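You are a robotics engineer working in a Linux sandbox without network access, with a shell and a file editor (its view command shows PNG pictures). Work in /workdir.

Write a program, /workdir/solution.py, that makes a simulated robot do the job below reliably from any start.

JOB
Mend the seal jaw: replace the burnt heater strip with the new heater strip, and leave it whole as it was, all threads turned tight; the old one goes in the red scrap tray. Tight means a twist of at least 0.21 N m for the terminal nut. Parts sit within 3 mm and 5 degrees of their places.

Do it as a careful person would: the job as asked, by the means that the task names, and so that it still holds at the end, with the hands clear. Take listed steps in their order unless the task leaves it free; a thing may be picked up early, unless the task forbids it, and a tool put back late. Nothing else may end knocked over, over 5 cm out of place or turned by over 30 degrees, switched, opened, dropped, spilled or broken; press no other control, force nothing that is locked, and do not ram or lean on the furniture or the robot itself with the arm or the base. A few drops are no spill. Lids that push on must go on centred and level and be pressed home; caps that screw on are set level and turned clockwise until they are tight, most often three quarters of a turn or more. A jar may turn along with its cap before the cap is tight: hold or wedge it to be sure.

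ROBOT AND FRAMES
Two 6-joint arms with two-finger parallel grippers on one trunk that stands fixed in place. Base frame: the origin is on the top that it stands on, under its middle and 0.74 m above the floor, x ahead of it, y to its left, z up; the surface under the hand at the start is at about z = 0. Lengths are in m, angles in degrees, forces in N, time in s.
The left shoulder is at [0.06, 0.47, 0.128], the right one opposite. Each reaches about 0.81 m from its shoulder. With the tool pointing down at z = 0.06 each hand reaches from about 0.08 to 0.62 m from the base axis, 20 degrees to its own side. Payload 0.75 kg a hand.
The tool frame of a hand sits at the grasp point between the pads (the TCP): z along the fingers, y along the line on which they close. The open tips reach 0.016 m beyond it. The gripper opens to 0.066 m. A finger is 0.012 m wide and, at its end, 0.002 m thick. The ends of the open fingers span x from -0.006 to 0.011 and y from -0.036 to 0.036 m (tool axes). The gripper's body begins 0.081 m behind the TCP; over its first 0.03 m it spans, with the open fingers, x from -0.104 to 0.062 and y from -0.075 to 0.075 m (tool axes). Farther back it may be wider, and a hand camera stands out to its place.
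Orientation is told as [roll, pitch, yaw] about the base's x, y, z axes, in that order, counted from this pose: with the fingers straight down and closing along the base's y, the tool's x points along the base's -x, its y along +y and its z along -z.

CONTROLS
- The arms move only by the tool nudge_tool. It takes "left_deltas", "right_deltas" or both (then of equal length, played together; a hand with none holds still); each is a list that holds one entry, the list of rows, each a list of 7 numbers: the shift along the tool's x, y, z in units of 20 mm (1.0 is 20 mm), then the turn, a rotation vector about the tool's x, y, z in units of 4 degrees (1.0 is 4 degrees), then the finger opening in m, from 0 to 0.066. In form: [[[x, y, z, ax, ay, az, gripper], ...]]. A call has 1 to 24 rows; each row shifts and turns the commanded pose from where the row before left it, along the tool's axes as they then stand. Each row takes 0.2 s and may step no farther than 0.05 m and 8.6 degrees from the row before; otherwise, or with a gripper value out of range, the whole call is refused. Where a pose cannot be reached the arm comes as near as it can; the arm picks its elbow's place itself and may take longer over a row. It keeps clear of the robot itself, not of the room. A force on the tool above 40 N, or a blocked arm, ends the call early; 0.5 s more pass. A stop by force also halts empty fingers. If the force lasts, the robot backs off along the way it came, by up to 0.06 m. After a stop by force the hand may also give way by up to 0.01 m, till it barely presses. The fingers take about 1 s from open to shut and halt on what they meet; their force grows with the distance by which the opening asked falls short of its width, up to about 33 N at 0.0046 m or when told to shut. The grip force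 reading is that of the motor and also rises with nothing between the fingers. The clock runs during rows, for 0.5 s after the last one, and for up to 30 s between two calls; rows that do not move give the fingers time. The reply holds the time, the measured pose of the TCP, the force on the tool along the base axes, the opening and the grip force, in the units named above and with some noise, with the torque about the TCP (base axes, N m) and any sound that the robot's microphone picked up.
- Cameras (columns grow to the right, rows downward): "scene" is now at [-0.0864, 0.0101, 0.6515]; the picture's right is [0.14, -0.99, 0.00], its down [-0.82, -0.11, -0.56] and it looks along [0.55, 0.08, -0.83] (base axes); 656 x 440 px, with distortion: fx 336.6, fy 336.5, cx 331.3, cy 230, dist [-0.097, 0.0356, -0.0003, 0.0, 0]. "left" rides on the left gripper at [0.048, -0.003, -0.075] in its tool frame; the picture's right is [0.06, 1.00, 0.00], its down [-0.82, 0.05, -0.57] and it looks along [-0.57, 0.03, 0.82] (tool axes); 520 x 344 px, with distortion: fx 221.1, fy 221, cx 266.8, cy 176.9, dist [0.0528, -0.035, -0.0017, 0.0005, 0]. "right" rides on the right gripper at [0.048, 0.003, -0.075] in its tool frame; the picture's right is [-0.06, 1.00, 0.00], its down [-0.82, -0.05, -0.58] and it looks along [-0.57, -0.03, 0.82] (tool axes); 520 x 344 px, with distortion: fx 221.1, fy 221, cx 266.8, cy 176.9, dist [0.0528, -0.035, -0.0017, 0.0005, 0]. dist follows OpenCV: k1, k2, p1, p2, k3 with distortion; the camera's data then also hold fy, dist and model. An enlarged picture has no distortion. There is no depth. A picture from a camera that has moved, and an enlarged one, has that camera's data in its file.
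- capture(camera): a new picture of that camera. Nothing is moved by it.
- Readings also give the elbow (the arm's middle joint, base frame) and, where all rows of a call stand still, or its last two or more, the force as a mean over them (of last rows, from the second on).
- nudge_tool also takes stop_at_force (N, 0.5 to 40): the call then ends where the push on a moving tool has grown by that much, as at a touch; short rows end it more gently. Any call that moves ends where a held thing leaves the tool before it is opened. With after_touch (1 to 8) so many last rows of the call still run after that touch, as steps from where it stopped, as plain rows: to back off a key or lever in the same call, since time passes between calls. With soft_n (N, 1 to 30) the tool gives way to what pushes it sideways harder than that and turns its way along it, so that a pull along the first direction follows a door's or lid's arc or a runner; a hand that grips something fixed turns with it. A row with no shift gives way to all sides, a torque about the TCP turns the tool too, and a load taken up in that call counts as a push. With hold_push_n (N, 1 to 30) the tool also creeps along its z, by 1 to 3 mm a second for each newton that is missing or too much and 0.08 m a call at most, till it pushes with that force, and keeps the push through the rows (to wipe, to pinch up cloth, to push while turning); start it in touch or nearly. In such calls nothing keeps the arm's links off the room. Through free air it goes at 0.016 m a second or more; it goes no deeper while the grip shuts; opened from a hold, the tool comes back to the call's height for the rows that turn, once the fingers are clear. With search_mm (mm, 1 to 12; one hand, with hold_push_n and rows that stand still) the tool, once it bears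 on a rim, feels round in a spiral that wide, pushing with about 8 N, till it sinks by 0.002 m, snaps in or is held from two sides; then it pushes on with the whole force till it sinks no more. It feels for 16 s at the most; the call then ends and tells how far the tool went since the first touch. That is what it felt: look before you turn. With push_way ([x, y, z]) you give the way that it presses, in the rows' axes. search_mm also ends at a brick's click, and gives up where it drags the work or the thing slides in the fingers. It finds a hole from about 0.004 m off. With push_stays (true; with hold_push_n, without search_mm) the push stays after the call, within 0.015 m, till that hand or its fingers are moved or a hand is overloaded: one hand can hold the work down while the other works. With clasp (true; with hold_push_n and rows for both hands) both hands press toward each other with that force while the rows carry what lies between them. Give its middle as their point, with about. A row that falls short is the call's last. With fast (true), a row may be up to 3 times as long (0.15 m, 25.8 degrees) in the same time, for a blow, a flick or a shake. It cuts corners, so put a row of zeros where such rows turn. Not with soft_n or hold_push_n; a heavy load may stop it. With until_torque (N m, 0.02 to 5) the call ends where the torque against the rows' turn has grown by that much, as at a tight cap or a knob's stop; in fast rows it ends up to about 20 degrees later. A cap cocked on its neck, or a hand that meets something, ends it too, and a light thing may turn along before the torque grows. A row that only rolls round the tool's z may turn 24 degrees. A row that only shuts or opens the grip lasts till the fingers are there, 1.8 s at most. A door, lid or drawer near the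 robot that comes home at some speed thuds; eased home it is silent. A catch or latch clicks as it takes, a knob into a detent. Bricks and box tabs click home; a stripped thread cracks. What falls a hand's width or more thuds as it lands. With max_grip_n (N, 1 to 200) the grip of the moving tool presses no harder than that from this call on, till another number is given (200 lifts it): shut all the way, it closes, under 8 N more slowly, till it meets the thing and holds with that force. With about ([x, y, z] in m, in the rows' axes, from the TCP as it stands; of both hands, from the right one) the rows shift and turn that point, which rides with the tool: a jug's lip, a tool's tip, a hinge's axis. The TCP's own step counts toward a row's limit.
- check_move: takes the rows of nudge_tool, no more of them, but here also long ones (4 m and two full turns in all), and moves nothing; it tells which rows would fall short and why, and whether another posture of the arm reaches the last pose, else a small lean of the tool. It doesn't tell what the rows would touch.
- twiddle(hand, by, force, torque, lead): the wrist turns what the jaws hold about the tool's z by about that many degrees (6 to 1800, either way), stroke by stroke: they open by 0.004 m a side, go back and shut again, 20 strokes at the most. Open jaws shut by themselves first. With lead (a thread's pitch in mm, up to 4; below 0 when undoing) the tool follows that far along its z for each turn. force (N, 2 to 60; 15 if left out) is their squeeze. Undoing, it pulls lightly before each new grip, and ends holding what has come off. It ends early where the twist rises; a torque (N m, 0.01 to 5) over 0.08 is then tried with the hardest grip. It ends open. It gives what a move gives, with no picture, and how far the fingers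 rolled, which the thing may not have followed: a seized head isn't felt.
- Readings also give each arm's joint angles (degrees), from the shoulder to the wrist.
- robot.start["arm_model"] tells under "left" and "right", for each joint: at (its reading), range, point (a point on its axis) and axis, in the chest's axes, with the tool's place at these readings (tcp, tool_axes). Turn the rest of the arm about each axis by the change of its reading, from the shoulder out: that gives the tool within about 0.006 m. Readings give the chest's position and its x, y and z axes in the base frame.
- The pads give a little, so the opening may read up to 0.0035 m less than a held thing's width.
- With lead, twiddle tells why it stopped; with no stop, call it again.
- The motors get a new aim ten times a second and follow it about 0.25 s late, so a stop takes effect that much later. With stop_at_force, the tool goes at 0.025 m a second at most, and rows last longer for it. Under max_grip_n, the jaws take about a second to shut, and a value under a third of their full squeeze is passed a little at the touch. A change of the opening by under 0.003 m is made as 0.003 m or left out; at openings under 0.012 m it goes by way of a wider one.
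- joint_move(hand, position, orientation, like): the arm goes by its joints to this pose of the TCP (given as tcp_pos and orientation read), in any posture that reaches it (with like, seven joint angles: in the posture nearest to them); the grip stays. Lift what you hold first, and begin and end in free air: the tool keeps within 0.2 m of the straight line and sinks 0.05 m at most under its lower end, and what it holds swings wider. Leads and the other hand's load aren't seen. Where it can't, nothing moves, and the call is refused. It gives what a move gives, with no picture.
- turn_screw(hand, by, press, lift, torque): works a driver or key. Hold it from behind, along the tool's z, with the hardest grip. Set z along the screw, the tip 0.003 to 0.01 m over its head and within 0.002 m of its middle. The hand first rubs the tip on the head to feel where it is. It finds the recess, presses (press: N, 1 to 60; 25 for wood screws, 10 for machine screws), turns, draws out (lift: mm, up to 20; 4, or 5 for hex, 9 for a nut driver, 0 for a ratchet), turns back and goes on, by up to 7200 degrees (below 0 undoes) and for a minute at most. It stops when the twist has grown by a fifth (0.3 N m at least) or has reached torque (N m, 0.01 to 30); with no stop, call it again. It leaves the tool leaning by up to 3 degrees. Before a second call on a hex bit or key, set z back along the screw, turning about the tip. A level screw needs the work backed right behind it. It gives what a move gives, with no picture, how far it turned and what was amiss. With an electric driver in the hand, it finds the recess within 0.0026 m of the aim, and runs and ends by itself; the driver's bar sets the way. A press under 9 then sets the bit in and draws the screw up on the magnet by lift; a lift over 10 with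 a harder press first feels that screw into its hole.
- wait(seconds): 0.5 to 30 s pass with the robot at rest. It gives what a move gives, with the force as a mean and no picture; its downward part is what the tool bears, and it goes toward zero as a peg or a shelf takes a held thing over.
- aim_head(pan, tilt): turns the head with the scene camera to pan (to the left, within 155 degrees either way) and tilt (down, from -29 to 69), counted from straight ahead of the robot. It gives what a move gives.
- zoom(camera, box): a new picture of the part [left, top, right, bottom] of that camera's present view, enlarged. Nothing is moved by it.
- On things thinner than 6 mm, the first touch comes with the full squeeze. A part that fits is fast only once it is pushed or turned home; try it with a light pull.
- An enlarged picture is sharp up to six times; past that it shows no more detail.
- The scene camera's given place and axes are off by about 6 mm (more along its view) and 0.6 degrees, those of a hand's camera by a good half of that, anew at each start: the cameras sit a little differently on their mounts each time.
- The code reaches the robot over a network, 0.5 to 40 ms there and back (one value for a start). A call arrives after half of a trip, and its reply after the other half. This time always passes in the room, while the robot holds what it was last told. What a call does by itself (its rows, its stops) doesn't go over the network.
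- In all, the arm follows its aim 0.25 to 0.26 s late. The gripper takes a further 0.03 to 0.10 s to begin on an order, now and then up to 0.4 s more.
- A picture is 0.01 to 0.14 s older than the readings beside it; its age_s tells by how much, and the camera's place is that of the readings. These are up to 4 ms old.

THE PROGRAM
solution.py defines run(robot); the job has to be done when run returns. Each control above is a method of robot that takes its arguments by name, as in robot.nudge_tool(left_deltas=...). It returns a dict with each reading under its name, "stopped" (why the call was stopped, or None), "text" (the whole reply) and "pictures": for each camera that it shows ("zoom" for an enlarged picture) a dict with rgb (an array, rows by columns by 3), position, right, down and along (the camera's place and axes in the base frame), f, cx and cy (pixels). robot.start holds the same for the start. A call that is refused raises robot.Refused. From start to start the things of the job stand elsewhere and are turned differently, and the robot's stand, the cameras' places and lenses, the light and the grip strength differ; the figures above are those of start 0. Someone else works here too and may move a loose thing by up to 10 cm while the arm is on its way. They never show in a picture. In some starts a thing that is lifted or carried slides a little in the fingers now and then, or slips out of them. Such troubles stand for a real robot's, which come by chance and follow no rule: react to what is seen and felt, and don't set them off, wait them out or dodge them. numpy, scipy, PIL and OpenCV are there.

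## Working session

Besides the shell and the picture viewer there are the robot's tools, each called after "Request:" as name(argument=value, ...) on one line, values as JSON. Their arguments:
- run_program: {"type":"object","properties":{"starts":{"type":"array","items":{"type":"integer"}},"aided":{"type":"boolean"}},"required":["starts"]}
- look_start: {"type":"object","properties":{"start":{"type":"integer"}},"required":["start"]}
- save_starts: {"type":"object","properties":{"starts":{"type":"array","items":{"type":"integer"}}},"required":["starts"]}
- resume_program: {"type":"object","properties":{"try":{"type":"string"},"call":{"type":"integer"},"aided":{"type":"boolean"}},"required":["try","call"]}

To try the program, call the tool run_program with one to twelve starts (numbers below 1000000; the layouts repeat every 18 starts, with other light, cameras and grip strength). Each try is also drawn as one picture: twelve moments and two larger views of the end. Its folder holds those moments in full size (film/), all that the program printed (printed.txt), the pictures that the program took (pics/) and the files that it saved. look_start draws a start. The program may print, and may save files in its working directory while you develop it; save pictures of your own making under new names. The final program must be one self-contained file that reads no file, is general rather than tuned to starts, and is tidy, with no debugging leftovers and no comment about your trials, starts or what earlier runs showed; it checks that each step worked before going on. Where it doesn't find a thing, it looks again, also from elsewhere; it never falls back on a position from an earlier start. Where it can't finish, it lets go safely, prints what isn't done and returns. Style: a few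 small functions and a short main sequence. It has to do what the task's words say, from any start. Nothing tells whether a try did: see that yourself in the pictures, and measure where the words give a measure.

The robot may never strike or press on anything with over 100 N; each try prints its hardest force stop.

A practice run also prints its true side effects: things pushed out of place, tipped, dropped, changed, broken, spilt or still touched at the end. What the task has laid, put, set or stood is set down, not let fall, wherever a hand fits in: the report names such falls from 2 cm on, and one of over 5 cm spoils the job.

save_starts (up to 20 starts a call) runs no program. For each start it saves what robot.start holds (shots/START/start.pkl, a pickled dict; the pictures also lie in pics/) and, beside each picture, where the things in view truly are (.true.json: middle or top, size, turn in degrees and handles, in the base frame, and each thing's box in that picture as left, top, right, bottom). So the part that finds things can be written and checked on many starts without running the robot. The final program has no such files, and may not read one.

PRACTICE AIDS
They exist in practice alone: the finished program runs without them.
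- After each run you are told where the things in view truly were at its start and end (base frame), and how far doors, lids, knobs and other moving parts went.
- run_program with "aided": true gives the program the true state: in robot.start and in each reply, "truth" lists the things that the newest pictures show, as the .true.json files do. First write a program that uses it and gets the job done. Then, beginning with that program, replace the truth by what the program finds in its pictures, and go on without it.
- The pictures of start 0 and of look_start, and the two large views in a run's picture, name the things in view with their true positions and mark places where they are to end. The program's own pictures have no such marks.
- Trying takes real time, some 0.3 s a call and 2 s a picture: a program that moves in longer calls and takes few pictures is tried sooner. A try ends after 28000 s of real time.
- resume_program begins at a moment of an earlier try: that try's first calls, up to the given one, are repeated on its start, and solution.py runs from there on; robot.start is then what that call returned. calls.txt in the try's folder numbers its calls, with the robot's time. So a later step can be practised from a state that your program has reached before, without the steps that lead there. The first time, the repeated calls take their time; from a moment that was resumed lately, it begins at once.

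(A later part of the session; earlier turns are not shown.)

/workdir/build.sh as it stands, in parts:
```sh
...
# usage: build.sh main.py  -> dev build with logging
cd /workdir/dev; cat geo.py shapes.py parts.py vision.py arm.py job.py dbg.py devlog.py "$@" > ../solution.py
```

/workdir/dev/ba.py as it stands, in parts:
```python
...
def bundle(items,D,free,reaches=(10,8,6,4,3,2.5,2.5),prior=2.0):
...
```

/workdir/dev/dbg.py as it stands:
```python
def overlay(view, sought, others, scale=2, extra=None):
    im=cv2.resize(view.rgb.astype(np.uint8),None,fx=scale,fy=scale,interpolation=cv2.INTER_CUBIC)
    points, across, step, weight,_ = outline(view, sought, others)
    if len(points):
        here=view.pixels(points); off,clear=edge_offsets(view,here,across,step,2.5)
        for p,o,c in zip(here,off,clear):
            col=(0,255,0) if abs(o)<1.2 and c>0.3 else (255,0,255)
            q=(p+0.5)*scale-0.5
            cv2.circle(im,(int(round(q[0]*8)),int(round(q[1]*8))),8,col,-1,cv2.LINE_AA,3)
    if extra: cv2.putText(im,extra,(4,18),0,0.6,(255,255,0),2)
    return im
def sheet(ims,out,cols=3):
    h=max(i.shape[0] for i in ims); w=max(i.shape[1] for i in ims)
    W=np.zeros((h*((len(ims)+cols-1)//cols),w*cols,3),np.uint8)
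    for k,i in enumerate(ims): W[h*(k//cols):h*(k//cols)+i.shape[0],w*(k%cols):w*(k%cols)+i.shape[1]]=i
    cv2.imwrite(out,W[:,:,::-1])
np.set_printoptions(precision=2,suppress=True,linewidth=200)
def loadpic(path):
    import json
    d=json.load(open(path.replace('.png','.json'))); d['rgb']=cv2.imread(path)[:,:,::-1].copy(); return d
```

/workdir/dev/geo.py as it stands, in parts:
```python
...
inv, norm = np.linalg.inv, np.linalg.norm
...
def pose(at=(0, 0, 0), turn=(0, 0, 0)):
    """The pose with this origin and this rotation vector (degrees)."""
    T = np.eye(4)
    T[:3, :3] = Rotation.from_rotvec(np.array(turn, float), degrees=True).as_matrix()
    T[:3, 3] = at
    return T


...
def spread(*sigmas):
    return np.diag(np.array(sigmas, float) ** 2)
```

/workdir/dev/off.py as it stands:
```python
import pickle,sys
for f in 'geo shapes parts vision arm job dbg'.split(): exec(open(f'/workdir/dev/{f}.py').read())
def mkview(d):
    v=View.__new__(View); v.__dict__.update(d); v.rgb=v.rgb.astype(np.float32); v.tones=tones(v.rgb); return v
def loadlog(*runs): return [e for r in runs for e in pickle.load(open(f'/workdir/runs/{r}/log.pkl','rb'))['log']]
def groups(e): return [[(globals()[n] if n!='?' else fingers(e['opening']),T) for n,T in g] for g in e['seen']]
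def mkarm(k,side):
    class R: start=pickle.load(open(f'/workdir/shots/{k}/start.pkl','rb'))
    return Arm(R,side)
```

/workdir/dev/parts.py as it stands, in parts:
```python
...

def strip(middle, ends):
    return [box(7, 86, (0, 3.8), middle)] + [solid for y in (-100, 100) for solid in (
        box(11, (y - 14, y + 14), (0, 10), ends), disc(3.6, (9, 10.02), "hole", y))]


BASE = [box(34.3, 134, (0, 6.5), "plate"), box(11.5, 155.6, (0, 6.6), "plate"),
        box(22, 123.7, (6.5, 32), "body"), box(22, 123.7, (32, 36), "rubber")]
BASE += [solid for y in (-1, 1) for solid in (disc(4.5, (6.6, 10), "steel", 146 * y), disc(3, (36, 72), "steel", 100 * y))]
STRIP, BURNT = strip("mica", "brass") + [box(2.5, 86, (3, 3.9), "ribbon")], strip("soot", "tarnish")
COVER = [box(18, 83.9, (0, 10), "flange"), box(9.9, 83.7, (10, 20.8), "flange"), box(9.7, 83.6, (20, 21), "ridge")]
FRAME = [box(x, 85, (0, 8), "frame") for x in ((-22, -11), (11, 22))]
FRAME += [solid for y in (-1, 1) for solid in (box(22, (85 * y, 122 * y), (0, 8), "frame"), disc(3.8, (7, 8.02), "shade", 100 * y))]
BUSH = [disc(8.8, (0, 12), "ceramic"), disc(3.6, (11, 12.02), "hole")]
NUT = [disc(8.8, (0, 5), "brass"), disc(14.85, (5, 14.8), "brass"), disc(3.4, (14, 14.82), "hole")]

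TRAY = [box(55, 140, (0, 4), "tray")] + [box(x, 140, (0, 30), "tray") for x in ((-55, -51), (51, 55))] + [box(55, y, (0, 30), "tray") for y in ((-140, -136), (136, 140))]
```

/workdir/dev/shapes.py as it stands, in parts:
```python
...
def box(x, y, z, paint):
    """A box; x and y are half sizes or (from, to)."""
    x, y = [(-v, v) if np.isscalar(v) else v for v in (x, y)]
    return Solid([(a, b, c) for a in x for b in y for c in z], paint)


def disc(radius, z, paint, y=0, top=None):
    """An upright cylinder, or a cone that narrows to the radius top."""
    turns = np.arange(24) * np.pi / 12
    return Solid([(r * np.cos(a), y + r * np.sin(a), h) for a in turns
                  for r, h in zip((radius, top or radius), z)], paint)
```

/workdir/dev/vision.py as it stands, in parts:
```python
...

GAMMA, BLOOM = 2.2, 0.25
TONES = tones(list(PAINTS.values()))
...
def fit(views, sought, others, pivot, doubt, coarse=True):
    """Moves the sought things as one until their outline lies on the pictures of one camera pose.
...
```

```bash
cd /workdir; sed -n '/^frame right/,$p' runs/015_start4/notes.txt | cut -c1-130 | sed 's/ sd .*//; s/BASE+[A-Z+]*/JAW/; s/ share//; s/t=[0-9.]* //; s/  */ /g' | grep -v "^==" | sed -n '12,200p'
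```

```text
 [139] JAW 0.88 x [-0.42 0.41 -0.67 0.25 0.23 -0.02]
shut cover 19.2 [-0.36 -0.41 0.28 -0.03 0. 0.02]
lifted 19.2 [ 0.52 0.89 1.66 0.22 -0.06 0.01]
 [146] COVER 0.83 x [-0.45 0.13 -0.64 -0.03 0.77 -0.12]
down cover [-0.16 -0.41 -3.01 -0.3 0.17 0.27] 19.2
 [153] COVER 0.79 x [ 0.49 1.59 -0.63 0.15 0.31 -0.27]
[155.47 -94.27 -0.01] [('seal cover', [0.156, -0.094, 0.011], -90.0, 0)]
burnt strip left [ -0. -0. -90.]
 [158] JAW 0.90 x [ 1.45 -0.11 -1.28 -0.1 0.53 0.08]
 [162] JAW 0.91 x [-0.12 0.04 0.09 0.06 -0.03 -0.06]
shut burnt strip 13.299999999999999 [ 0.17 0.26 0.38 -0.05 -0.07 0.01]
lifted 13.299999999999999 [ 0.34 -0.19 4.89 -0.53 -0.18 0.07]
 [170] BURNT 0.97 x [ 0.16 0.09 -0.34 -0.09 -0.37 0.08]
down burnt strip [-1.01 -0.04 -2.88 0.11 0.18 0.01] 13.299999999999999
 [177] BURNT 0.89 x [ 0.8 0.63 0.78 0.2 -0.21 -0.03]
[360.01 230.06 4. ] [('new heater strip', [0.311, -0.311, 0.005], -165.0, 0), ('burnt heater strip', [0.361, 0.229, 0.009], -90
new strip right [ 0. -0. 90.]
 [182] BASE 0.92 x [-0.17 -1.47 1.6 -0.1 -0.28 0.07]
('new heater strip', [0.311, -0.311, 0.005], -165.0, 0)
 [188] STRIP 0.99 x [-1.88 0.41 0.05 -0.05 -0.07 0.45]
 [192] STRIP 0.99 x [-0.11 -0.11 0.36 -0.02 -0.01 0.1 ]
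shut new strip 13.299999999999999 [-0.34 -0.24 0.69 -0.03 -0.01 -0.02]
lifted 13.299999999999999 [-0.75 -0.82 -0.24 -0.06 -0.01 -0.14]
 [198] STRIP 0.97 x [ 0.23 -0.02 0.02 -0.04 -0.01 -0.2 ]
 [202] STRIP 0.64 x [ 0. -0.66 0.24 0.05 -0.13 -0.01]
 [205] BASE 0.96 x [ 0.22 0.21 0.61 -0.17 -0.08 0.01]
held [ 0.29 -0.08 16.42] [ 0.08 -0.1 90.18]
above [ 0.1 -0.69 -1.57 -0.3 -0. -0.08]
 feel [-0.2 0.07 -4.87 -0.11 0.11 -0.05]
 feel [ 0.1 0.29 -1.51 0.01 -0.07 -0.1 ]
 [216] STRIP 0.92 x [ 0.48 1.01 -1.3 0.02 0.02 0.03]
seated [ 0.39 0.77 -0.02 0.01 -0. 0.03]
[('new heater strip', [0.251, -0.05, 0.041], -90.0, 0), ('burnt heater strip', [0.361, 0.229, 0.009], -90.0, 0)]
cover right [ 0. -0. 90.]
 [220] JAW 0.87 x [ 0.19 -1.08 0.82 0.14 0.52 0.03]
 [224] COVER 0.77 x [-0.47 1.23 -1.33 -0.07 0.59 -0.04]
 [228] COVER 0.77 x [-0.56 0.21 -0.03 0.02 0.2 0.01]
shut cover 19.2 [ 0.64 -0.18 0.93 0. -0.06 -0.09]
lifted 19.2 [-0.17 -0.05 0.37 0.12 0.06 -0.1 ]
 [235] COVER 0.80 x [ 0.72 -1.05 0.46 0.04 0.38 -0.12]
 [239] COVER 0.78 x [ 0.01 0.24 -0.16 0.08 -0.04 0.01]
 [242] JAW 1.00 x [-0.1 0.35 0.4 0.08 0. -0.01]
held [ 0.63 -0.06 28.63] [-0.42 0.23 90.02]
above [-0.04 -0.47 0.22 -0.17 0.06 -0.08]
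 feel [ 0.14 -0.02 -5.36 -0.16 0.18 -0.04]
 feel [ 0.61 0.87 -1.98 0.25 -0.1 -0.04]
 [253] COVER 0.76 x [ 1.37 1.08 -2.16 0.15 0.49 -0. ]
seated [ 0.91 0.54 -0.02 0.01 0.02 0.12]
[('seal cover', [0.252, -0.05, 0.047], -90.0, 0)]
frame right [ 0. -0. 90.]
 [257] JAW 0.73 x [-0.34 -1.19 1.93 0.02 0.19 0.1 ]
 [261] FRAME 0.95 x [ 0.06 1.82 -1.37 -0.4 -0.21 0.13]
 [265] FRAME 0.94 x [ 0.21 0.23 -0.19 -0.1 -0.26 0.09]
shut frame 43.1 [ 0.43 -0.55 -0.24 0.15 -0.02 -0.08]
lifted 43.1 [ 0.8 0.9 1.53 0.12 -0.08 -0.14]
 [271] FRAME 0.91 x [ 0.43 -1.1 0.29 -0.08 0.01 -0.13]
 [275] FRAME 0.94 x [ 0.01 -0.09 -0.02 0.02 -0.03 0. ]
 [278] JAW 0.66 x [ 0.23 -1.39 1.49 -0.01 0.1 -0.12]
held [ 0.69 -0. 16.5 ] [ 0.16 0.17 90.05]
above [-0.15 -0.07 -0.85 0.01 0.23 -0.09]
 feel [ 1.06 0.98 2.45 0.43 -0.25 -0.26]
 feel [ 1.43 2.68 2.41 0.94 -0.33 -0.16]
 feel [ 1.91 3.59 2.4 1.04 -0.41 0.14]
 feel [-0.8 3.63 -2.48 0.63 -0.23 0.36]
 feel [-2.03 2.78 -1.86 0.84 -0. 0.04]
 [292] FRAME 0.96 x [-0.44 3.74 -3.08 -0.23 -0.29 0.15]
seated [ 0.19 2.03 -0.03 -0.01 -0.02 -0.04]
[('clamp frame', [0.25, -0.051, 0.05], -90.0, 0)]
right bush right [ 0. -0. 90.]
 [295] JAW 0.74 x [-0.56 1.58 2.67 0.01 -0.51 -0. ]
 [298] BUSH 0.91 x [ 0.1 0.88 0.67 0.13 -0.08 0. ]
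 [301] BUSH 0.92 x [ 0.19 -0.04 -0.55 -0.01 0.05 -0. ]
shut right bush 16.1 [-0.22 0.02 0.33 -0.15 -0.22 -0.1 ]
lifted 16.1 [-0.67 -0.36 -1.12 -0.16 0.23 0.08]
 [308] BUSH 0.89 x [-0.06 -0.7 -0.33 -1.4 0.19 -0. ]
 [311] BUSH 0.97 x [-0.09 -0.13 0.07 -0.85 0.05 -0. ]
 [313] JAW 0.75 x [ 0.37 -0.07 -0.15 -0.21 -0.22 -0.04]
held [ 0.81 -0.01 18.58] [ 1.29 2.01 89.89]
above [-0.36 0.05 0.31 0.21 -0.08 -0. ]
 feel [-0.15 -0.02 3.33 0.42 -0.27 0.01]
 feel [-0.42 -0.29 -3.72 0.12 0.02 -0.26]
 feel [-0.54 -0.21 -0.94 0.03 -0.08 -0.34]
 [323] BUSH 0.94 x [ 0.18 0.65 0.53 0.14 -0.07 0. ]
seated [ 0.01 0.19 0. 0. -0. -0. ]
[('ceramic bush', [0.2, 0.139, 0.006], -90.0, 0), ('ceramic bush', [0.25, -0.149, 0.06], -91.0, 0)]
left bush left [ -0. -0. -90.]
 [327] JAW 0.76 x [-1.14 0.7 1.34 0.12 -0.37 -0.12]
 [330] BUSH 0.90 x [-0.63 -0.67 -0.8 0.11 0.19 0.03]
 [333] BUSH 0.92 x [-0.18 0.32 -0.36 0.07 0.1 0.02]
shut left bush 16.1 [ 0.16 0.03 -0.27 -0.02 -0.05 -0.02]
lifted 16.1 [ 0.25 -0.69 0.17 0.04 0.05 -0.02]
 [339] BUSH 0.53 x [-0.01 0.75 -0.46 0.59 -0.12 -0. ]
 [342] BUSH 0.82 x [ 0. 0.07 0.18 0.23 -0.09 -0. ]
 [344] JAW 0.77 x [-0.01 -0.04 0.09 0.28 -0.03 -0.04]
held [ 0.8 -0.18 18.01] [ -0.78 0.54 -90.02]
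above [-0.31 0.36 -0.03 0.18 -0.03 -0.14]
 feel [ 0.74 -2.35 3.44 -0.82 -0.33 -0.03]
 feel [ 0.81 -2.28 3.56 -1.23 -0.64 0.05]
 feel [ 1.11 -1.86 3.45 -1.12 -0.53 -0.04]
 feel [ 0.75 0.09 -3.63 0.17 -0. -0.04]
 feel [ 0.6 0.01 -2.03 0.15 0.03 -0.04]
 [360] BUSH 0.96 x [ 0.06 0.03 0.25 -0.05 0.03 0.02]
seated [ 0. 0.06 0. -0. 0. 0. ]
[('ceramic bush', [0.25, 0.049, 0.06], -89.0, 0), ('ceramic bush', [0.25, -0.149, 0.06], -91.0, 0)]
```

```bash
cd /workdir/dev; cat > b8.py <<'E'
exec(open('/workdir/dev/off.py').read()); exec(open('/workdir/dev/ba.py').read())
import functools
log=[e for e in loadlog('010_start4','011_start4')+[e for e in loadlog('012_start4') if e['call']<195]+[e for e in loadlog('015_start4') if e['call']<185] if e['seen'][0][0][0]=='BASE']
D=dict(sr=3,sh=72,mw=7,mh=3.8,rw=22,rl=123.8,rz=36,bw=22,bl=124,bz=32,pw=34.4,pl=134.4,pz=6.5,tw=11.6,tl=155.6,tz=6.6,L_bias=0.0,bo=4.5,boy=146,boz=10,
 cw=9.9,cl=83.7,ww=11,wl=85,br=8.8,nr=14.85,n0=5,n1=14.8,nc=8.8,nh=3.4,L_f=0,L_k1=0)
@functools.cache
def maker(parts):
  def jaw(D):
    g=type('G',(),D)
    S=[box(g.pw,g.pl,(0,g.pz),'plate'),box(g.tw,g.tl,(0,g.tz),'plate'),box(g.bw,g.bl,(6.5,g.bz),'body'),box(g.rw,g.rl,(g.bz,g.rz),'rubber')]
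    for y in (-1,1): S+=[disc(g.bo,(6.6,g.boz),'steel',g.boy*y),disc(g.sr,(36,g.sh),'steel',100*y)]
    for n,y in parts:
        if n=='BURNT': S+=[box(g.mw,90,(36,36+g.mh),'soot')]+[box(11,(86*s,114*s),(36,46),'tarnish') for s in(-1,1)]
        if n=='COVER': S+=[box(18,84,(36,46),'flange'),box(g.cw,g.cl,(46,56.8),'flange'),box(g.cw-.2,g.cl-.1,(56,57),'ridge')]
        if n=='FRAME': S+=[box(x,g.wl,(46,54),'frame') for x in ((-22,-g.ww),(g.ww,22))]+[box(22,(g.wl*s,122*s),(46,54),'frame') for s in (-1,1)]
        if n=='BUSH': S+=[disc(g.br,(54,66),'ceramic',y)]
        if n=='NUT': S+=[disc(g.nc,(66,66+g.n0),'brass',y),disc(g.nr,(66+g.n0,66+g.n1),'brass',y),disc(g.nh,(65+g.n1,66.02+g.n1),'hole',y)]
    return S
  return jaw
items=[]
for e in log:
    s,o=groups(e); parts=tuple((n,round((inv(s[0][1])@T)[1,3])) for n,T in e['seen'][0][1:])
    items.append(dict(views=[mkview(v) for v in e['views']],make=maker(parts),T=e['M']@s[0][1],T0=e['M']@s[0][1],others=o,pivot=e['M']@e['pivot'],spread=[3,3,3,2,2,2],k=e['call']))
print(len(items))
free=[k for k in D if k not in('rz','L_f','L_k1')]
D=bundle(items,D,free,reaches=(4,3,2.5,2.5,2.5,2.5))
print(np.array([(inv(it['pivot'])@it['T']@inv(it['T0'])@it['pivot'])[1:3,3] for it in items]).T)
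D=bundle(items,D,free+['L_f','L_k1'],reaches=(2.5,2.5,2.5))
E
python3 b8.py
```

```text
37
0.26592450082172253 {'sr': (3.0, 0.02), 'sh': (72.56, 0.25), 'mw': (7.07, 0.02), 'mh': (3.66, 0.09), 'rw': (22.08, 0.02), 'rl': (124.0, 0.03), 'bw': (22.97, 0.04), 'bl': (125.07, 0.04), 'bz': (31.57, 0.1), 'pw': (35.03, 0.03), 'pl': (135.16, 0.09), 'pz': (5.52, 0.1), 'tw': (11.83, 0.05), 'tl': (157.15, 0.12), 'tz': (6.07, 0.17), 'L_bias': (-0.15, 0.03), 'bo': (4.71, 0.06), 'boy': (147.2, 0.09), 'boz': (8.96, 0.22), 'cw': (10.08, 0.02), 'cl': (83.21, 0.09), 'ww': (10.78, 0.21), 'wl': (84.25, 0.1), 'br': (8.98, 0.02), 'nr': (15.01, 0.03), 'n0': (5.03, 0.23), 'n1': (15.04, 0.13), 'nc': (8.51, 0.62), 'nh': (3.34, 0.03)}
[[-0.36 -0.44 -0.56 -0.65  0.63  0.63  0.69  0.57  2.41  2.29  1.44  1.65  0.3   0.08 -0.09 -1.2  -0.51 -0.52  1.32 -0.59 -0.43  2.21 -0.32 -0.62 -0.44 -0.45  0.71  0.67  0.68  0.65  2.83  1.66
   1.7   1.18 -0.57 -0.52  2.3 ]
 [-1.13 -1.17 -1.68 -1.57 -2.56 -2.08 -2.37 -1.56 -2.18 -1.53 -1.08 -0.95 -1.08 -2.26 -1.21 -1.6  -0.96 -1.79 -0.66 -0.58 -0.44 -1.12 -3.22 -2.17 -1.16 -1.03 -2.46 -2.04 -2.34 -1.74 -2.33 -1.53
  -1.06 -0.38 -0.62 -0.5  -1.39]]
0.261323963810031 {'sr': (2.99, 0.02), 'sh': (72.51, 0.25), 'mw': (7.08, 0.02), 'mh': (3.64, 0.09), 'rw': (22.07, 0.02), 'rl': (123.97, 0.03), 'bw': (22.99, 0.04), 'bl': (124.99, 0.06), 'bz': (31.47, 0.1), 'pw': (35.01, 0.03), 'pl': (135.04, 0.1), 'pz': (5.59, 0.1), 'tw': (11.83, 0.05), 'tl': (156.99, 0.13), 'tz': (6.06, 0.17), 'L_bias': (-0.17, 0.03), 'bo': (4.68, 0.06), 'boy': (147.02, 0.1), 'boz': (8.96, 0.22), 'cw': (10.08, 0.02), 'cl': (83.18, 0.09), 'ww': (10.77, 0.19), 'wl': (84.22, 0.1), 'br': (8.98, 0.02), 'nr': (15.02, 0.04), 'n0': (4.92, 0.24), 'n1': (14.98, 0.14), 'nc': (8.61, 0.61), 'nh': (3.35, 0.03), 'L_f':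 (0.19, 0.19), 'L_k1': (0.37, 0.08)}
```

```bash
cd /workdir/dev; python3 - <<'E'
s=open('parts.py').read()
a=s.index('def strip(')
s=s[:a]+'''def strip(middle, ends):
    return [box(7, 86, (0, 3.7), middle)] + [solid for y in (-100, 100) for solid in (
        box(11, (y - 14, y + 14), (0, 10), ends), disc(3.6, (9, 10.02), "hole", y))]


BASE = [box(35, 135, (0, 5.7), "plate"), box(11.9, 157, (0, 6), "plate"),
        box(23, 125, (5.7, 31.6), "body"), box(22, 124, (31.6, 36), "rubber")]
BASE += [solid for y in (-1, 1) for solid in (disc(4.7, (6, 9), "steel", 147 * y), disc(3, (36, 72.6), "steel", 100 * y))]
STRIP, BURNT = strip("mica", "brass") + [box(2.5, 86, (3, 3.8), "ribbon")], strip("soot", "tarnish")
COVER = [box(18, 84, (0, 10), "flange"), box(10, 83.6, (10, 20.8), "flange"), box(9.8, 83.4, (20, 21), "ridge")]
FRAME = [box(x, 85, (0, 8), "frame") for x in ((-22, -11), (11, 22))]
FRAME += [solid for y in (-1, 1) for solid in (box(22, (85 * y, 122 * y), (0, 8), "frame"), disc(3.8, (7, 8.02), "shade", 100 * y))]
BUSH = [disc(9, (0, 12), "ceramic"), disc(3.6, (11, 12.02), "hole")]
NUT = [disc(8.7, (0, 5), "brass"), disc(15, (5, 15), "brass"), disc(3.3, (14, 15.02), "hole")]
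TRAY = [box(55, 140, (0, 4), "tray")] + [box(x, 140, (0, 30), "tray") for x in ((-55, -51), (51, 55))]
TRAY += [box(55, y, (0, 30), "tray") for y in ((-140, -136), (136, 140))]

'''
open('parts.py','w').write(s)
E
sed -i 's/GAMMA, BLOOM = 2.2, 0.25/GAMMA, BLOOM = 2.2, 0.1/' vision.py
cat > b9.py <<'E'
exec(open('/workdir/dev/off.py').read())
ims=[]
for e in loadlog('015_start4'):
    if e['call'] not in (228,239,253,308,339,278): continue
    s,o=groups(e); V=[mkview(v) for v in e['views']]; x,sh,left=fit(V,s,o,e['pivot'],spread(2,2,2,1,1,1)); M=e['pivot']@pose(x[:3],x[3:])@inv(e['pivot'])
    ims.append(overlay(V[1],[(a,M@T) for a,T in s],o,1,f"{e['call']} {sh:.2f} {x.round(1)}"))
sheet(ims,'/workdir/pics/m.png',3)
E
python3 b9.py
```

```text
(no output)
```

View /workdir/pics/m.png

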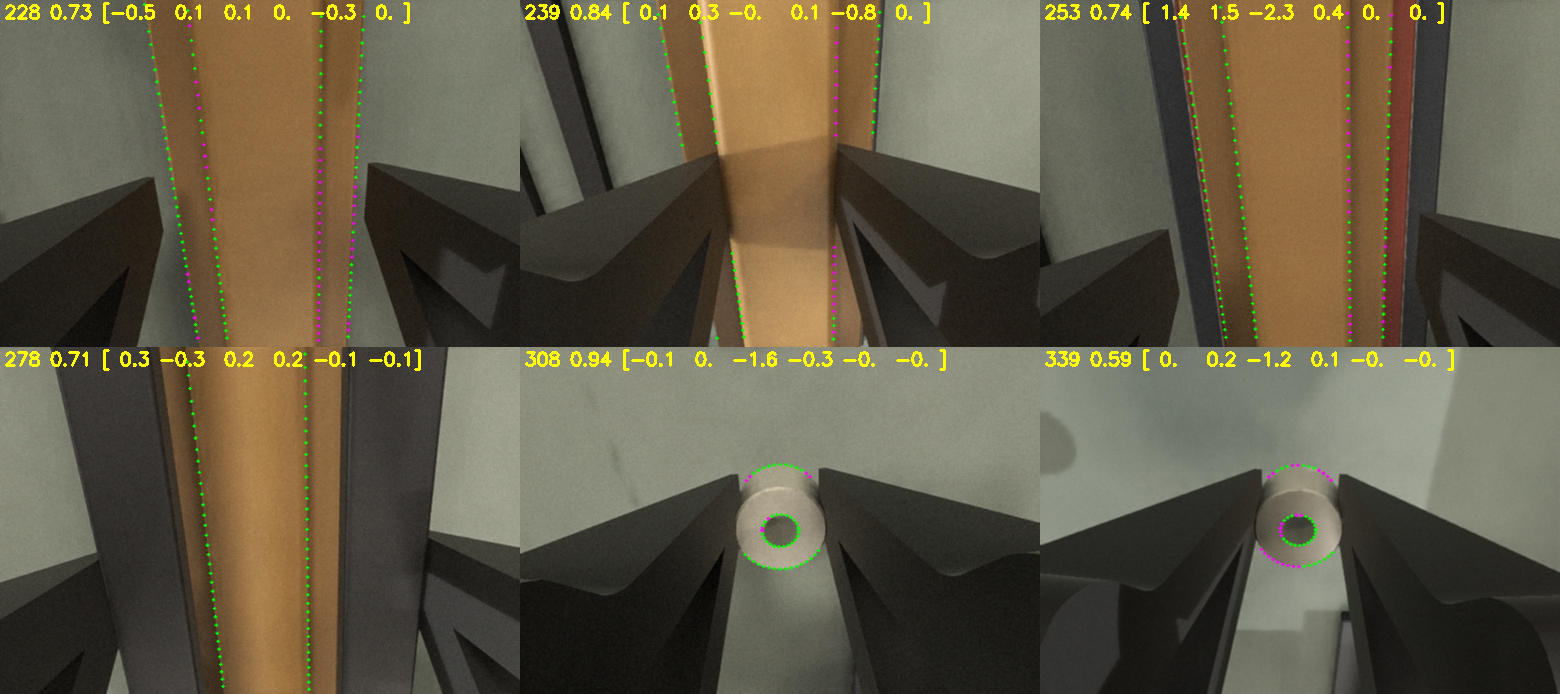

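```bash
cd /workdir; ls; wc -l dev/*.py; cat build.sh
```

```text
build.sh
dev
montage.py
pics
runs
shots
solution.py
start0
  206 dev/arm.py
   20 dev/b1.py
    9 dev/b2.py
   13 dev/b3.py
   20 dev/b4.py
    8 dev/b5.py
   15 dev/b6.py
   10 dev/b7.py
   28 dev/b8.py
    7 dev/b9.py
   55 dev/ba.py
    7 dev/cheat.py
   20 dev/dbg.py
   50 dev/devlog.py
   16 dev/e3.py
   20 dev/e4.py
   30 dev/e5.py
   17 dev/e6.py
    9 dev/e7.py
   22 dev/e8.py
   52 dev/geo.py
  258 dev/job.py
    9 dev/off.py
   27 dev/parts.py
   39 dev/shapes.py
  172 dev/vision.py
 1139 total
#!/bin/bash
# usage: build.sh main.py  -> dev build with logging
cd /workdir/dev; cat geo.py shapes.py parts.py vision.py arm.py job.py dbg.py devlog.py "$@" > ../solution.py
```

```bash
cd /workdir/dev; cat geo.py shapes.py parts.py
```

```text
import cv2
import numpy as np
from scipy.spatial import ConvexHull
from scipy.spatial.transform import Rotation

inv, norm = np.linalg.inv, np.linalg.norm

# ---------------------------------------------------------------- poses (4 x 4, in mm)


def pose(at=(0, 0, 0), turn=(0, 0, 0)):
    """The pose with this origin and this rotation vector (degrees)."""
    T = np.eye(4)
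    T[:3, :3] = Rotation.from_rotvec(np.array(turn, float), degrees=True).as_matrix()
    T[:3, 3] = at
    return T


def turn_of(T):
    return Rotation.from_matrix(T[:3, :3]).as_rotvec(degrees=True)


def yaw_of(T):
    return np.degrees(np.arctan2(-T[0, 1], T[1, 1]))


def carry(T, points):
    return np.asarray(points) @ T[:3, :3].T + T[:3, 3]


def unit(v):
    return v / (np.linalg.norm(v, axis=-1, keepdims=True) + 1e-12)


def gap(A, B):
    """Shift and turn, in base axes, that take pose A to pose B."""
    return np.r_[B[:3, 3] - A[:3, 3], turn_of(B @ inv(A))]


def shifted(T, by):
    """Pose T shifted in base axes and, with six numbers, turned about its own origin."""
    return pose(T[:3, 3] + by[:3], by[3:] if len(by) > 3 else (0, 0, 0)) @ pose(-T[:3, 3]) @ T


def raised(T, by):
    return pose((0, 0, by)) @ T


def spread(*sigmas):
    return np.diag(np.array(sigmas, float) ** 2)


# ---------------------------------------------------------------- shapes of the things

PAINTS = dict(table=(140, 150, 138), plate=(62, 66, 76), body=(135, 135, 135), rubber=(145, 62, 50),
              frame=(52, 51, 53), shade=(16, 16, 16), ridge=(185, 140, 85), flange=(130, 96, 58),
              brass=(160, 122, 28), hole=(50, 36, 10), ceramic=(205, 200, 185), steel=(165, 165, 170),
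              mica=(235, 222, 190), ribbon=(130, 128, 128), soot=(58, 54, 50), tarnish=(66, 50, 26),
              tray=(170, 45, 45), finger=(30, 30, 30), unknown=(1, 1, 1))
PAINT = {name: k for k, name in enumerate(PAINTS)}


class Solid:
    """A convex piece of one colour: its bounding planes and points along its edges."""

    def __init__(self, corners, paint):
        corners = np.array(corners, float)
        self.paint = PAINT[paint]
        planes = ConvexHull(corners).equations
        self.planes = planes[np.unique(planes.round(4) + 0.0, axis=0, return_index=True)[1]]
        on = (abs(corners @ self.planes[:, :3].T + self.planes[:, 3]) < 1e-3).astype(int)
        points, ways = [], []
        for a, b in zip(*np.nonzero(np.triu(on @ on.T >= 2, 1))):
            n = int(np.ceil(norm(corners[b] - corners[a]) / 2))
            points += [corners[a] + (corners[b] - corners[a]) * (k + 0.5) / n for k in range(n)]
            ways += [(corners[b] - corners[a]) / n] * n
        self.points, self.ways = np.array(points), np.array(ways)


def box(x, y, z, paint):
    """A box; x and y are half sizes or (from, to)."""
    x, y = [(-v, v) if np.isscalar(v) else v for v in (x, y)]
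    return Solid([(a, b, c) for a in x for b in y for c in z], paint)


def disc(radius, z, paint, y=0, top=None):
    """An upright cylinder, or a cone that narrows to the radius top."""
    turns = np.arange(24) * np.pi / 12
    return Solid([(r * np.cos(a), y + r * np.sin(a), h) for a in turns
                  for r, h in zip((radius, top or radius), z)], paint)


def fingers(opening, paint="unknown"):
    tip = [(x, y, 16) for x in (-1, 9) for y in (0, 1.4)] + [(x, y, -30) for x in (-17.7, 18.5) for y in (4.7, 21)]
    root = [(x, y, z) for x, z in ((-20, -22), (22, -22), (-30, -60), (26, -60)) for y in (4, 60)]
    if paint == "unknown":
        tip = [(x + np.sign(x - 4), y + (1 if y in (1.4, 21) else -0.7), z + 1) for x, y, z in tip]
    return [Solid([(x, side * (opening / 2 + y), z) for x, y, z in corners], colour)
            for side in (-1, 1) for corners, colour in ((tip, paint), (root, "unknown"))]


def strip(middle, ends):
    return [box(7, 86, (0, 3.7), middle)] + [solid for y in (-100, 100) for solid in (
        box(11, (y - 14, y + 14), (0, 10), ends), disc(3.6, (9, 10.02), "hole", y))]


BASE = [box(35, 135, (0, 5.7), "plate"), box(11.9, 157, (0, 6), "plate"),
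        box(23, 125, (5.7, 31.6), "body"), box(22, 124, (31.6, 36), "rubber")]
BASE += [solid for y in (-1, 1) for solid in (disc(4.7, (6, 9), "steel", 147 * y), disc(3, (36, 72.6), "steel", 100 * y))]
STRIP, BURNT = strip("mica", "brass") + [box(2.5, 86, (3, 3.8), "ribbon")], strip("soot", "tarnish")
COVER = [box(18, 84, (0, 10), "flange"), box(10, 83.6, (10, 20.8), "flange"), box(9.8, 83.4, (20, 21), "ridge")]
FRAME = [box(x, 85, (0, 8), "frame") for x in ((-22, -11), (11, 22))]
FRAME += [solid for y in (-1, 1) for solid in (box(22, (85 * y, 122 * y), (0, 8), "frame"), disc(3.8, (7, 8.02), "shade", 100 * y))]
BUSH = [disc(9, (0, 12), "ceramic"), disc(3.6, (11, 12.02), "hole")]
NUT = [disc(8.7, (0, 5), "brass"), disc(15, (5, 15), "brass"), disc(3.3, (14, 15.02), "hole")]
TRAY = [box(55, 140, (0, 4), "tray")] + [box(x, 140, (0, 30), "tray") for x in ((-55, -51), (51, 55))]
TRAY += [box(55, y, (0, 30), "tray") for y in ((-140, -136), (136, 140))]
```

```bash
cd /workdir/dev; cat vision.py
```

```text
# ---------------------------------------------------------------- fitting shapes to pictures

def tones(rgb):
    """Brightness and two hues, on a logarithmic scale so that steps do not depend on the light."""
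    mix = np.array([[0.35, 0.55, 0.1], [1.3, -1.3, 0], [0.5, 0.5, -1]], np.float32)
    return np.log(np.asarray(rgb, np.float32) + 14) @ mix.T


GAMMA, BLOOM = 2.2, 0.1
TONES = tones(list(PAINTS.values()))


class View:
    """A picture with its lens."""

    def __init__(self, picture):
        self.rgb = np.asarray(picture["rgb"], np.float32)
        self.f = np.array([picture["f"], picture.get("fy", picture["f"])])
        self.centre = np.array([picture["cx"], picture["cy"]])
        self.dist = np.array(picture.get("dist", np.zeros(5)), float)
        self.told = pose(np.array(picture["position"]) * 1000)
        axes = np.array([picture["right"], picture["down"], picture["along"]]).T
        self.told[:3, :3] = Rotation.from_matrix(axes).as_matrix()
        self.tones = tones(self.rgb)

    def pixels(self, points):
        """Where points given in the camera's axes appear."""
        x, y = (points[..., :2] / np.maximum(points[..., 2:], 1)).T
        k1, k2, p1, p2, k3 = self.dist
        r = np.minimum(x * x + y * y, 2.0)
        scale = 1 + r * (k1 + r * (k2 + r * k3))
        bent = [x * scale + 2 * p1 * x * y + p2 * (r + 2 * x * x),
                y * scale + 2 * p2 * x * y + p1 * (r + 2 * y * y)]
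        return np.array(bent).T * self.f + self.centre

    def rays(self, pixels):
        lens = np.array([[self.f[0], 0, self.centre[0]], [0, self.f[1], self.centre[1]], [0, 0, 1]])
        flat = cv2.undistortPoints(np.array(pixels, float).reshape(-1, 1, 2), lens, self.dist)[:, 0]
        return np.c_[flat, np.ones(len(flat))]

    def shows(self, points, margin=4):
        at = self.pixels(points)
        inside = (at > margin).all(-1) & (at < np.array(self.rgb.shape[1::-1]) - 1 - margin).all(-1)
        return inside & (points[..., 2] > 20) & (norm(points[..., :2], axis=-1) < 1.1 * points[..., 2])


def sample(image, at):
    at = np.ascontiguousarray(at, np.float32)
    return cv2.remap(image, at, None, cv2.INTER_LINEAR, borderMode=cv2.BORDER_REPLICATE)


def cast(rays, things):
    """Depth and paint of what each ray from the camera meets first; things are (shape, pose)."""
    depth, paint = np.full(len(rays), 1e4), np.full(len(rays), PAINT["table"])
    for shape, T in things:
        back = inv(T)
        local = (rays @ back[:3, :3].T).astype(np.float32)
        for solid in shape:
            normals = solid.planes[:, :3].astype(np.float32)
            rate = normals @ local.T + np.float32(1e-9)
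            t = -(normals @ back[:3, 3] + solid.planes[:, 3]).astype(np.float32)[:, None] / rate
            enter, leave = np.where(rate < 0, t, -1e9).max(0), np.where(rate > 0, t, 1e9).min(0)
            hit = (enter < leave) & (enter > 0) & (enter < depth)
            depth[hit], paint[hit] = enter[hit], solid.paint
    return depth, paint


def outline(view, sought, others):
    """The visible colour edges of the sought things: points, directions across them, steps of tone."""
    points = np.vstack([carry(T, s.points) for shape, T in sought for s in shape])
    ways = np.vstack([s.ways @ T[:3, :3].T for shape, T in sought for s in shape])
    keep = view.shows(points)
    points, ways = points[keep], ways[keep]
    along = view.pixels(points + ways / 2) - view.pixels(points - ways / 2)
    aside = unit(np.cross(points, ways)) * points[:, 2:] / view.f[0]
    across = unit(along[:, ::-1] * [1, -1])
    across *= np.sign(((view.pixels(points + aside) - view.pixels(points)) * across).sum(1))[:, None]
    rays = np.vstack([points + aside * k for k in (0.15, -0.15, 2, -2)])
    depth, paint = (v.reshape(4, -1) for v in cast(unit(rays), sought + others))
    keep = (paint[0] != paint[1]) & (paint[0] == paint[2]) & (paint[1] == paint[3])
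    keep &= (abs(depth[:2].min(0) - norm(points, axis=1)) < 1.5) & (paint != PAINT["unknown"]).all(0)
    step = TONES[paint[0]] - TONES[paint[1]]
    shiny = np.isin(paint[:2], [PAINT["brass"]]).any(0) & (paint[:2] != PAINT["hole"]).all(0)
    step[shiny, 0] *= 0.4
    keep &= norm(step, axis=1) > 0.3
    weight = np.minimum(norm(along, axis=1), 6) / 4
    return points[keep], across[keep], step[keep], weight[keep], paint[:2, keep]


def slopes(view, points, pivot):
    """How the points move in the picture with a shift (mm) and a turn (degrees) of the pivot."""
    local, here = carry(inv(pivot), points), view.pixels(points)
    moves = [pivot @ pose(d[:3], d[3:]) for d in np.eye(6) * 0.01]
    return here, np.stack([view.pixels(carry(M, local)) - here for M in moves], -1) / 0.01


def agreement(view, at, across, step, blur):
    """0 to 1: how well the picture at these pixels shows the expected steps of tone."""
    image = cv2.GaussianBlur(view.tones, (0, 0), blur * 0.6)
    seen = sample(image, at + across * blur * 1.2) - sample(image, at - across * blur * 1.2)
    return np.tanh(np.maximum((seen * unit(step)).sum(-1), 0) / (0.5 * np.minimum(norm(step, axis=-1), 1)))


def search(view, sought, others, pivot, doubt):
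    """Coarse search for the motion of the pivot that lays the outline on the picture."""
    rng = np.random.default_rng(0)
    points, across, step, weight, _ = outline(view, sought, others)
    if len(points) < 12:
        return np.zeros(6)
    pick = rng.choice(len(points), 200, p=weight / weight.sum())
    here, slope = slopes(view, points[pick], pivot)
    root = np.linalg.cholesky(doubt)
    slope, tries = slope @ root, rng.normal(size=(3000, 6))
    reach = np.sqrt((slope ** 2).sum((1, 2)).mean())
    for k in range(7):
        blur = max(reach * 0.25 * 0.62 ** k, 1.2)
        at = here + (tries @ slope.reshape(-1, 6).T).reshape(len(tries), -1, 2)
        score = agreement(view, at, across[pick], step[pick], blur).mean(1) - 0.004 * (tries ** 2).sum(1)
        best = tries[np.argsort(-score)[:60]]
        noise = rng.multivariate_normal(np.zeros(6), np.cov(best.T) * 0.5, 1200)
        tries = np.vstack([best, best[rng.integers(0, 60, 1200) * rng.integers(0, 2, 1200)] + noise])
    return root @ best[0]


def edge_offsets(view, here, across, step, reach):
    """How far across each outline point the picture's own edge lies, and how clear it is."""
    t = np.arange(-reach - 1, reach + 1.01, 0.5)
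    along = across[:, ::-1] * [1, -1]
    at = here[:, None] + across[:, None] * t[:, None]
    rgb = sum(sample(view.rgb, at + along[:, None] * k) for k in (-1.5, -0.5, 0.5, 1.5)) / 4
    t = t[2:-2]
    rise = ((tones(rgb[:, 4:]) - tones(rgb[:, :-4])) * unit(step)[:, None]).sum(-1)
    clear = np.tanh(np.maximum(rise, 0) / (0.4 * np.minimum(norm(step, axis=1), 1))[:, None])
    light = (rgb / 255) ** GAMMA
    slope = norm(light[:, 4:] - light[:, :-4], axis=-1)
    peak = np.zeros_like(clear, bool)
    peak[:, 1:-1] = (slope[:, 1:-1] >= slope[:, 2:]) & (slope[:, 1:-1] > slope[:, :-2])
    score = peak * clear * slope ** 0.3 * np.exp(-0.5 * (t / reach) ** 2)
    k, n = np.clip(score.argmax(1), 1, len(t) - 2), np.arange(len(here))
    a, b, c = slope[n, k - 1], slope[n, k], slope[n, k + 1]
    between = 0.25 * np.clip((a - c) / np.minimum(a - 2 * b + c, -1e-9), -1, 1)
    return t[k] + between - BLOOM * np.tanh(3 * step[:, 0]), (peak * clear)[n, k]


def fit(views, sought, others, pivot, doubt, coarse=True):
    """Moves the sought things as one until their outline lies on the pictures of one camera pose.

    All poses are in the camera's axes; doubt is the covariance of the pivot's shift and turn.
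    Returns that shift and turn, the share of the outline that was found, and the doubt that is left.
    """
    x = search(views[0], sought, others, pivot, doubt) if coarse else np.zeros(6)
    for reach in (6, 4, 3, 2.5):
        moved, rows = pivot @ pose(x[:3], x[3:]), [np.zeros((0, 9))]
        now = [(shape, moved @ inv(pivot) @ T) for shape, T in sought]
        for view in views:
            points, across, step, weight, _ = outline(view, now, others)
            if len(points):
                here, slope = slopes(view, points, moved)
                off, clear = edge_offsets(view, here, across, step, reach)
                rows.append(np.c_[np.einsum("ni,nij->nj", across, slope), off, clear, weight])
        rows = np.vstack(rows)
        if len(rows) < 12:
            return np.zeros(6), 0.0, doubt
        A, (off, clear, weight), dx = rows[:, :6], rows[:, 6:].T, np.zeros(6)
        for _ in range(6):
            w = 0.5 * weight * clear / (1 + ((off - A @ dx) / (reach / 3.5)) ** 2) ** 2
            left = inv(A.T * w @ A + inv(doubt))
            dx = left @ (A.T @ (w * off) - inv(doubt) @ x)
        step = pose(x[:3], x[3:]) @ pose(dx[:3], dx[3:])
        x = np.r_[step[:3, 3], turn_of(step)]
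    return x, np.average((abs(off - A @ dx) < 1.5) & (clear > 0.3), weights=weight), left
```

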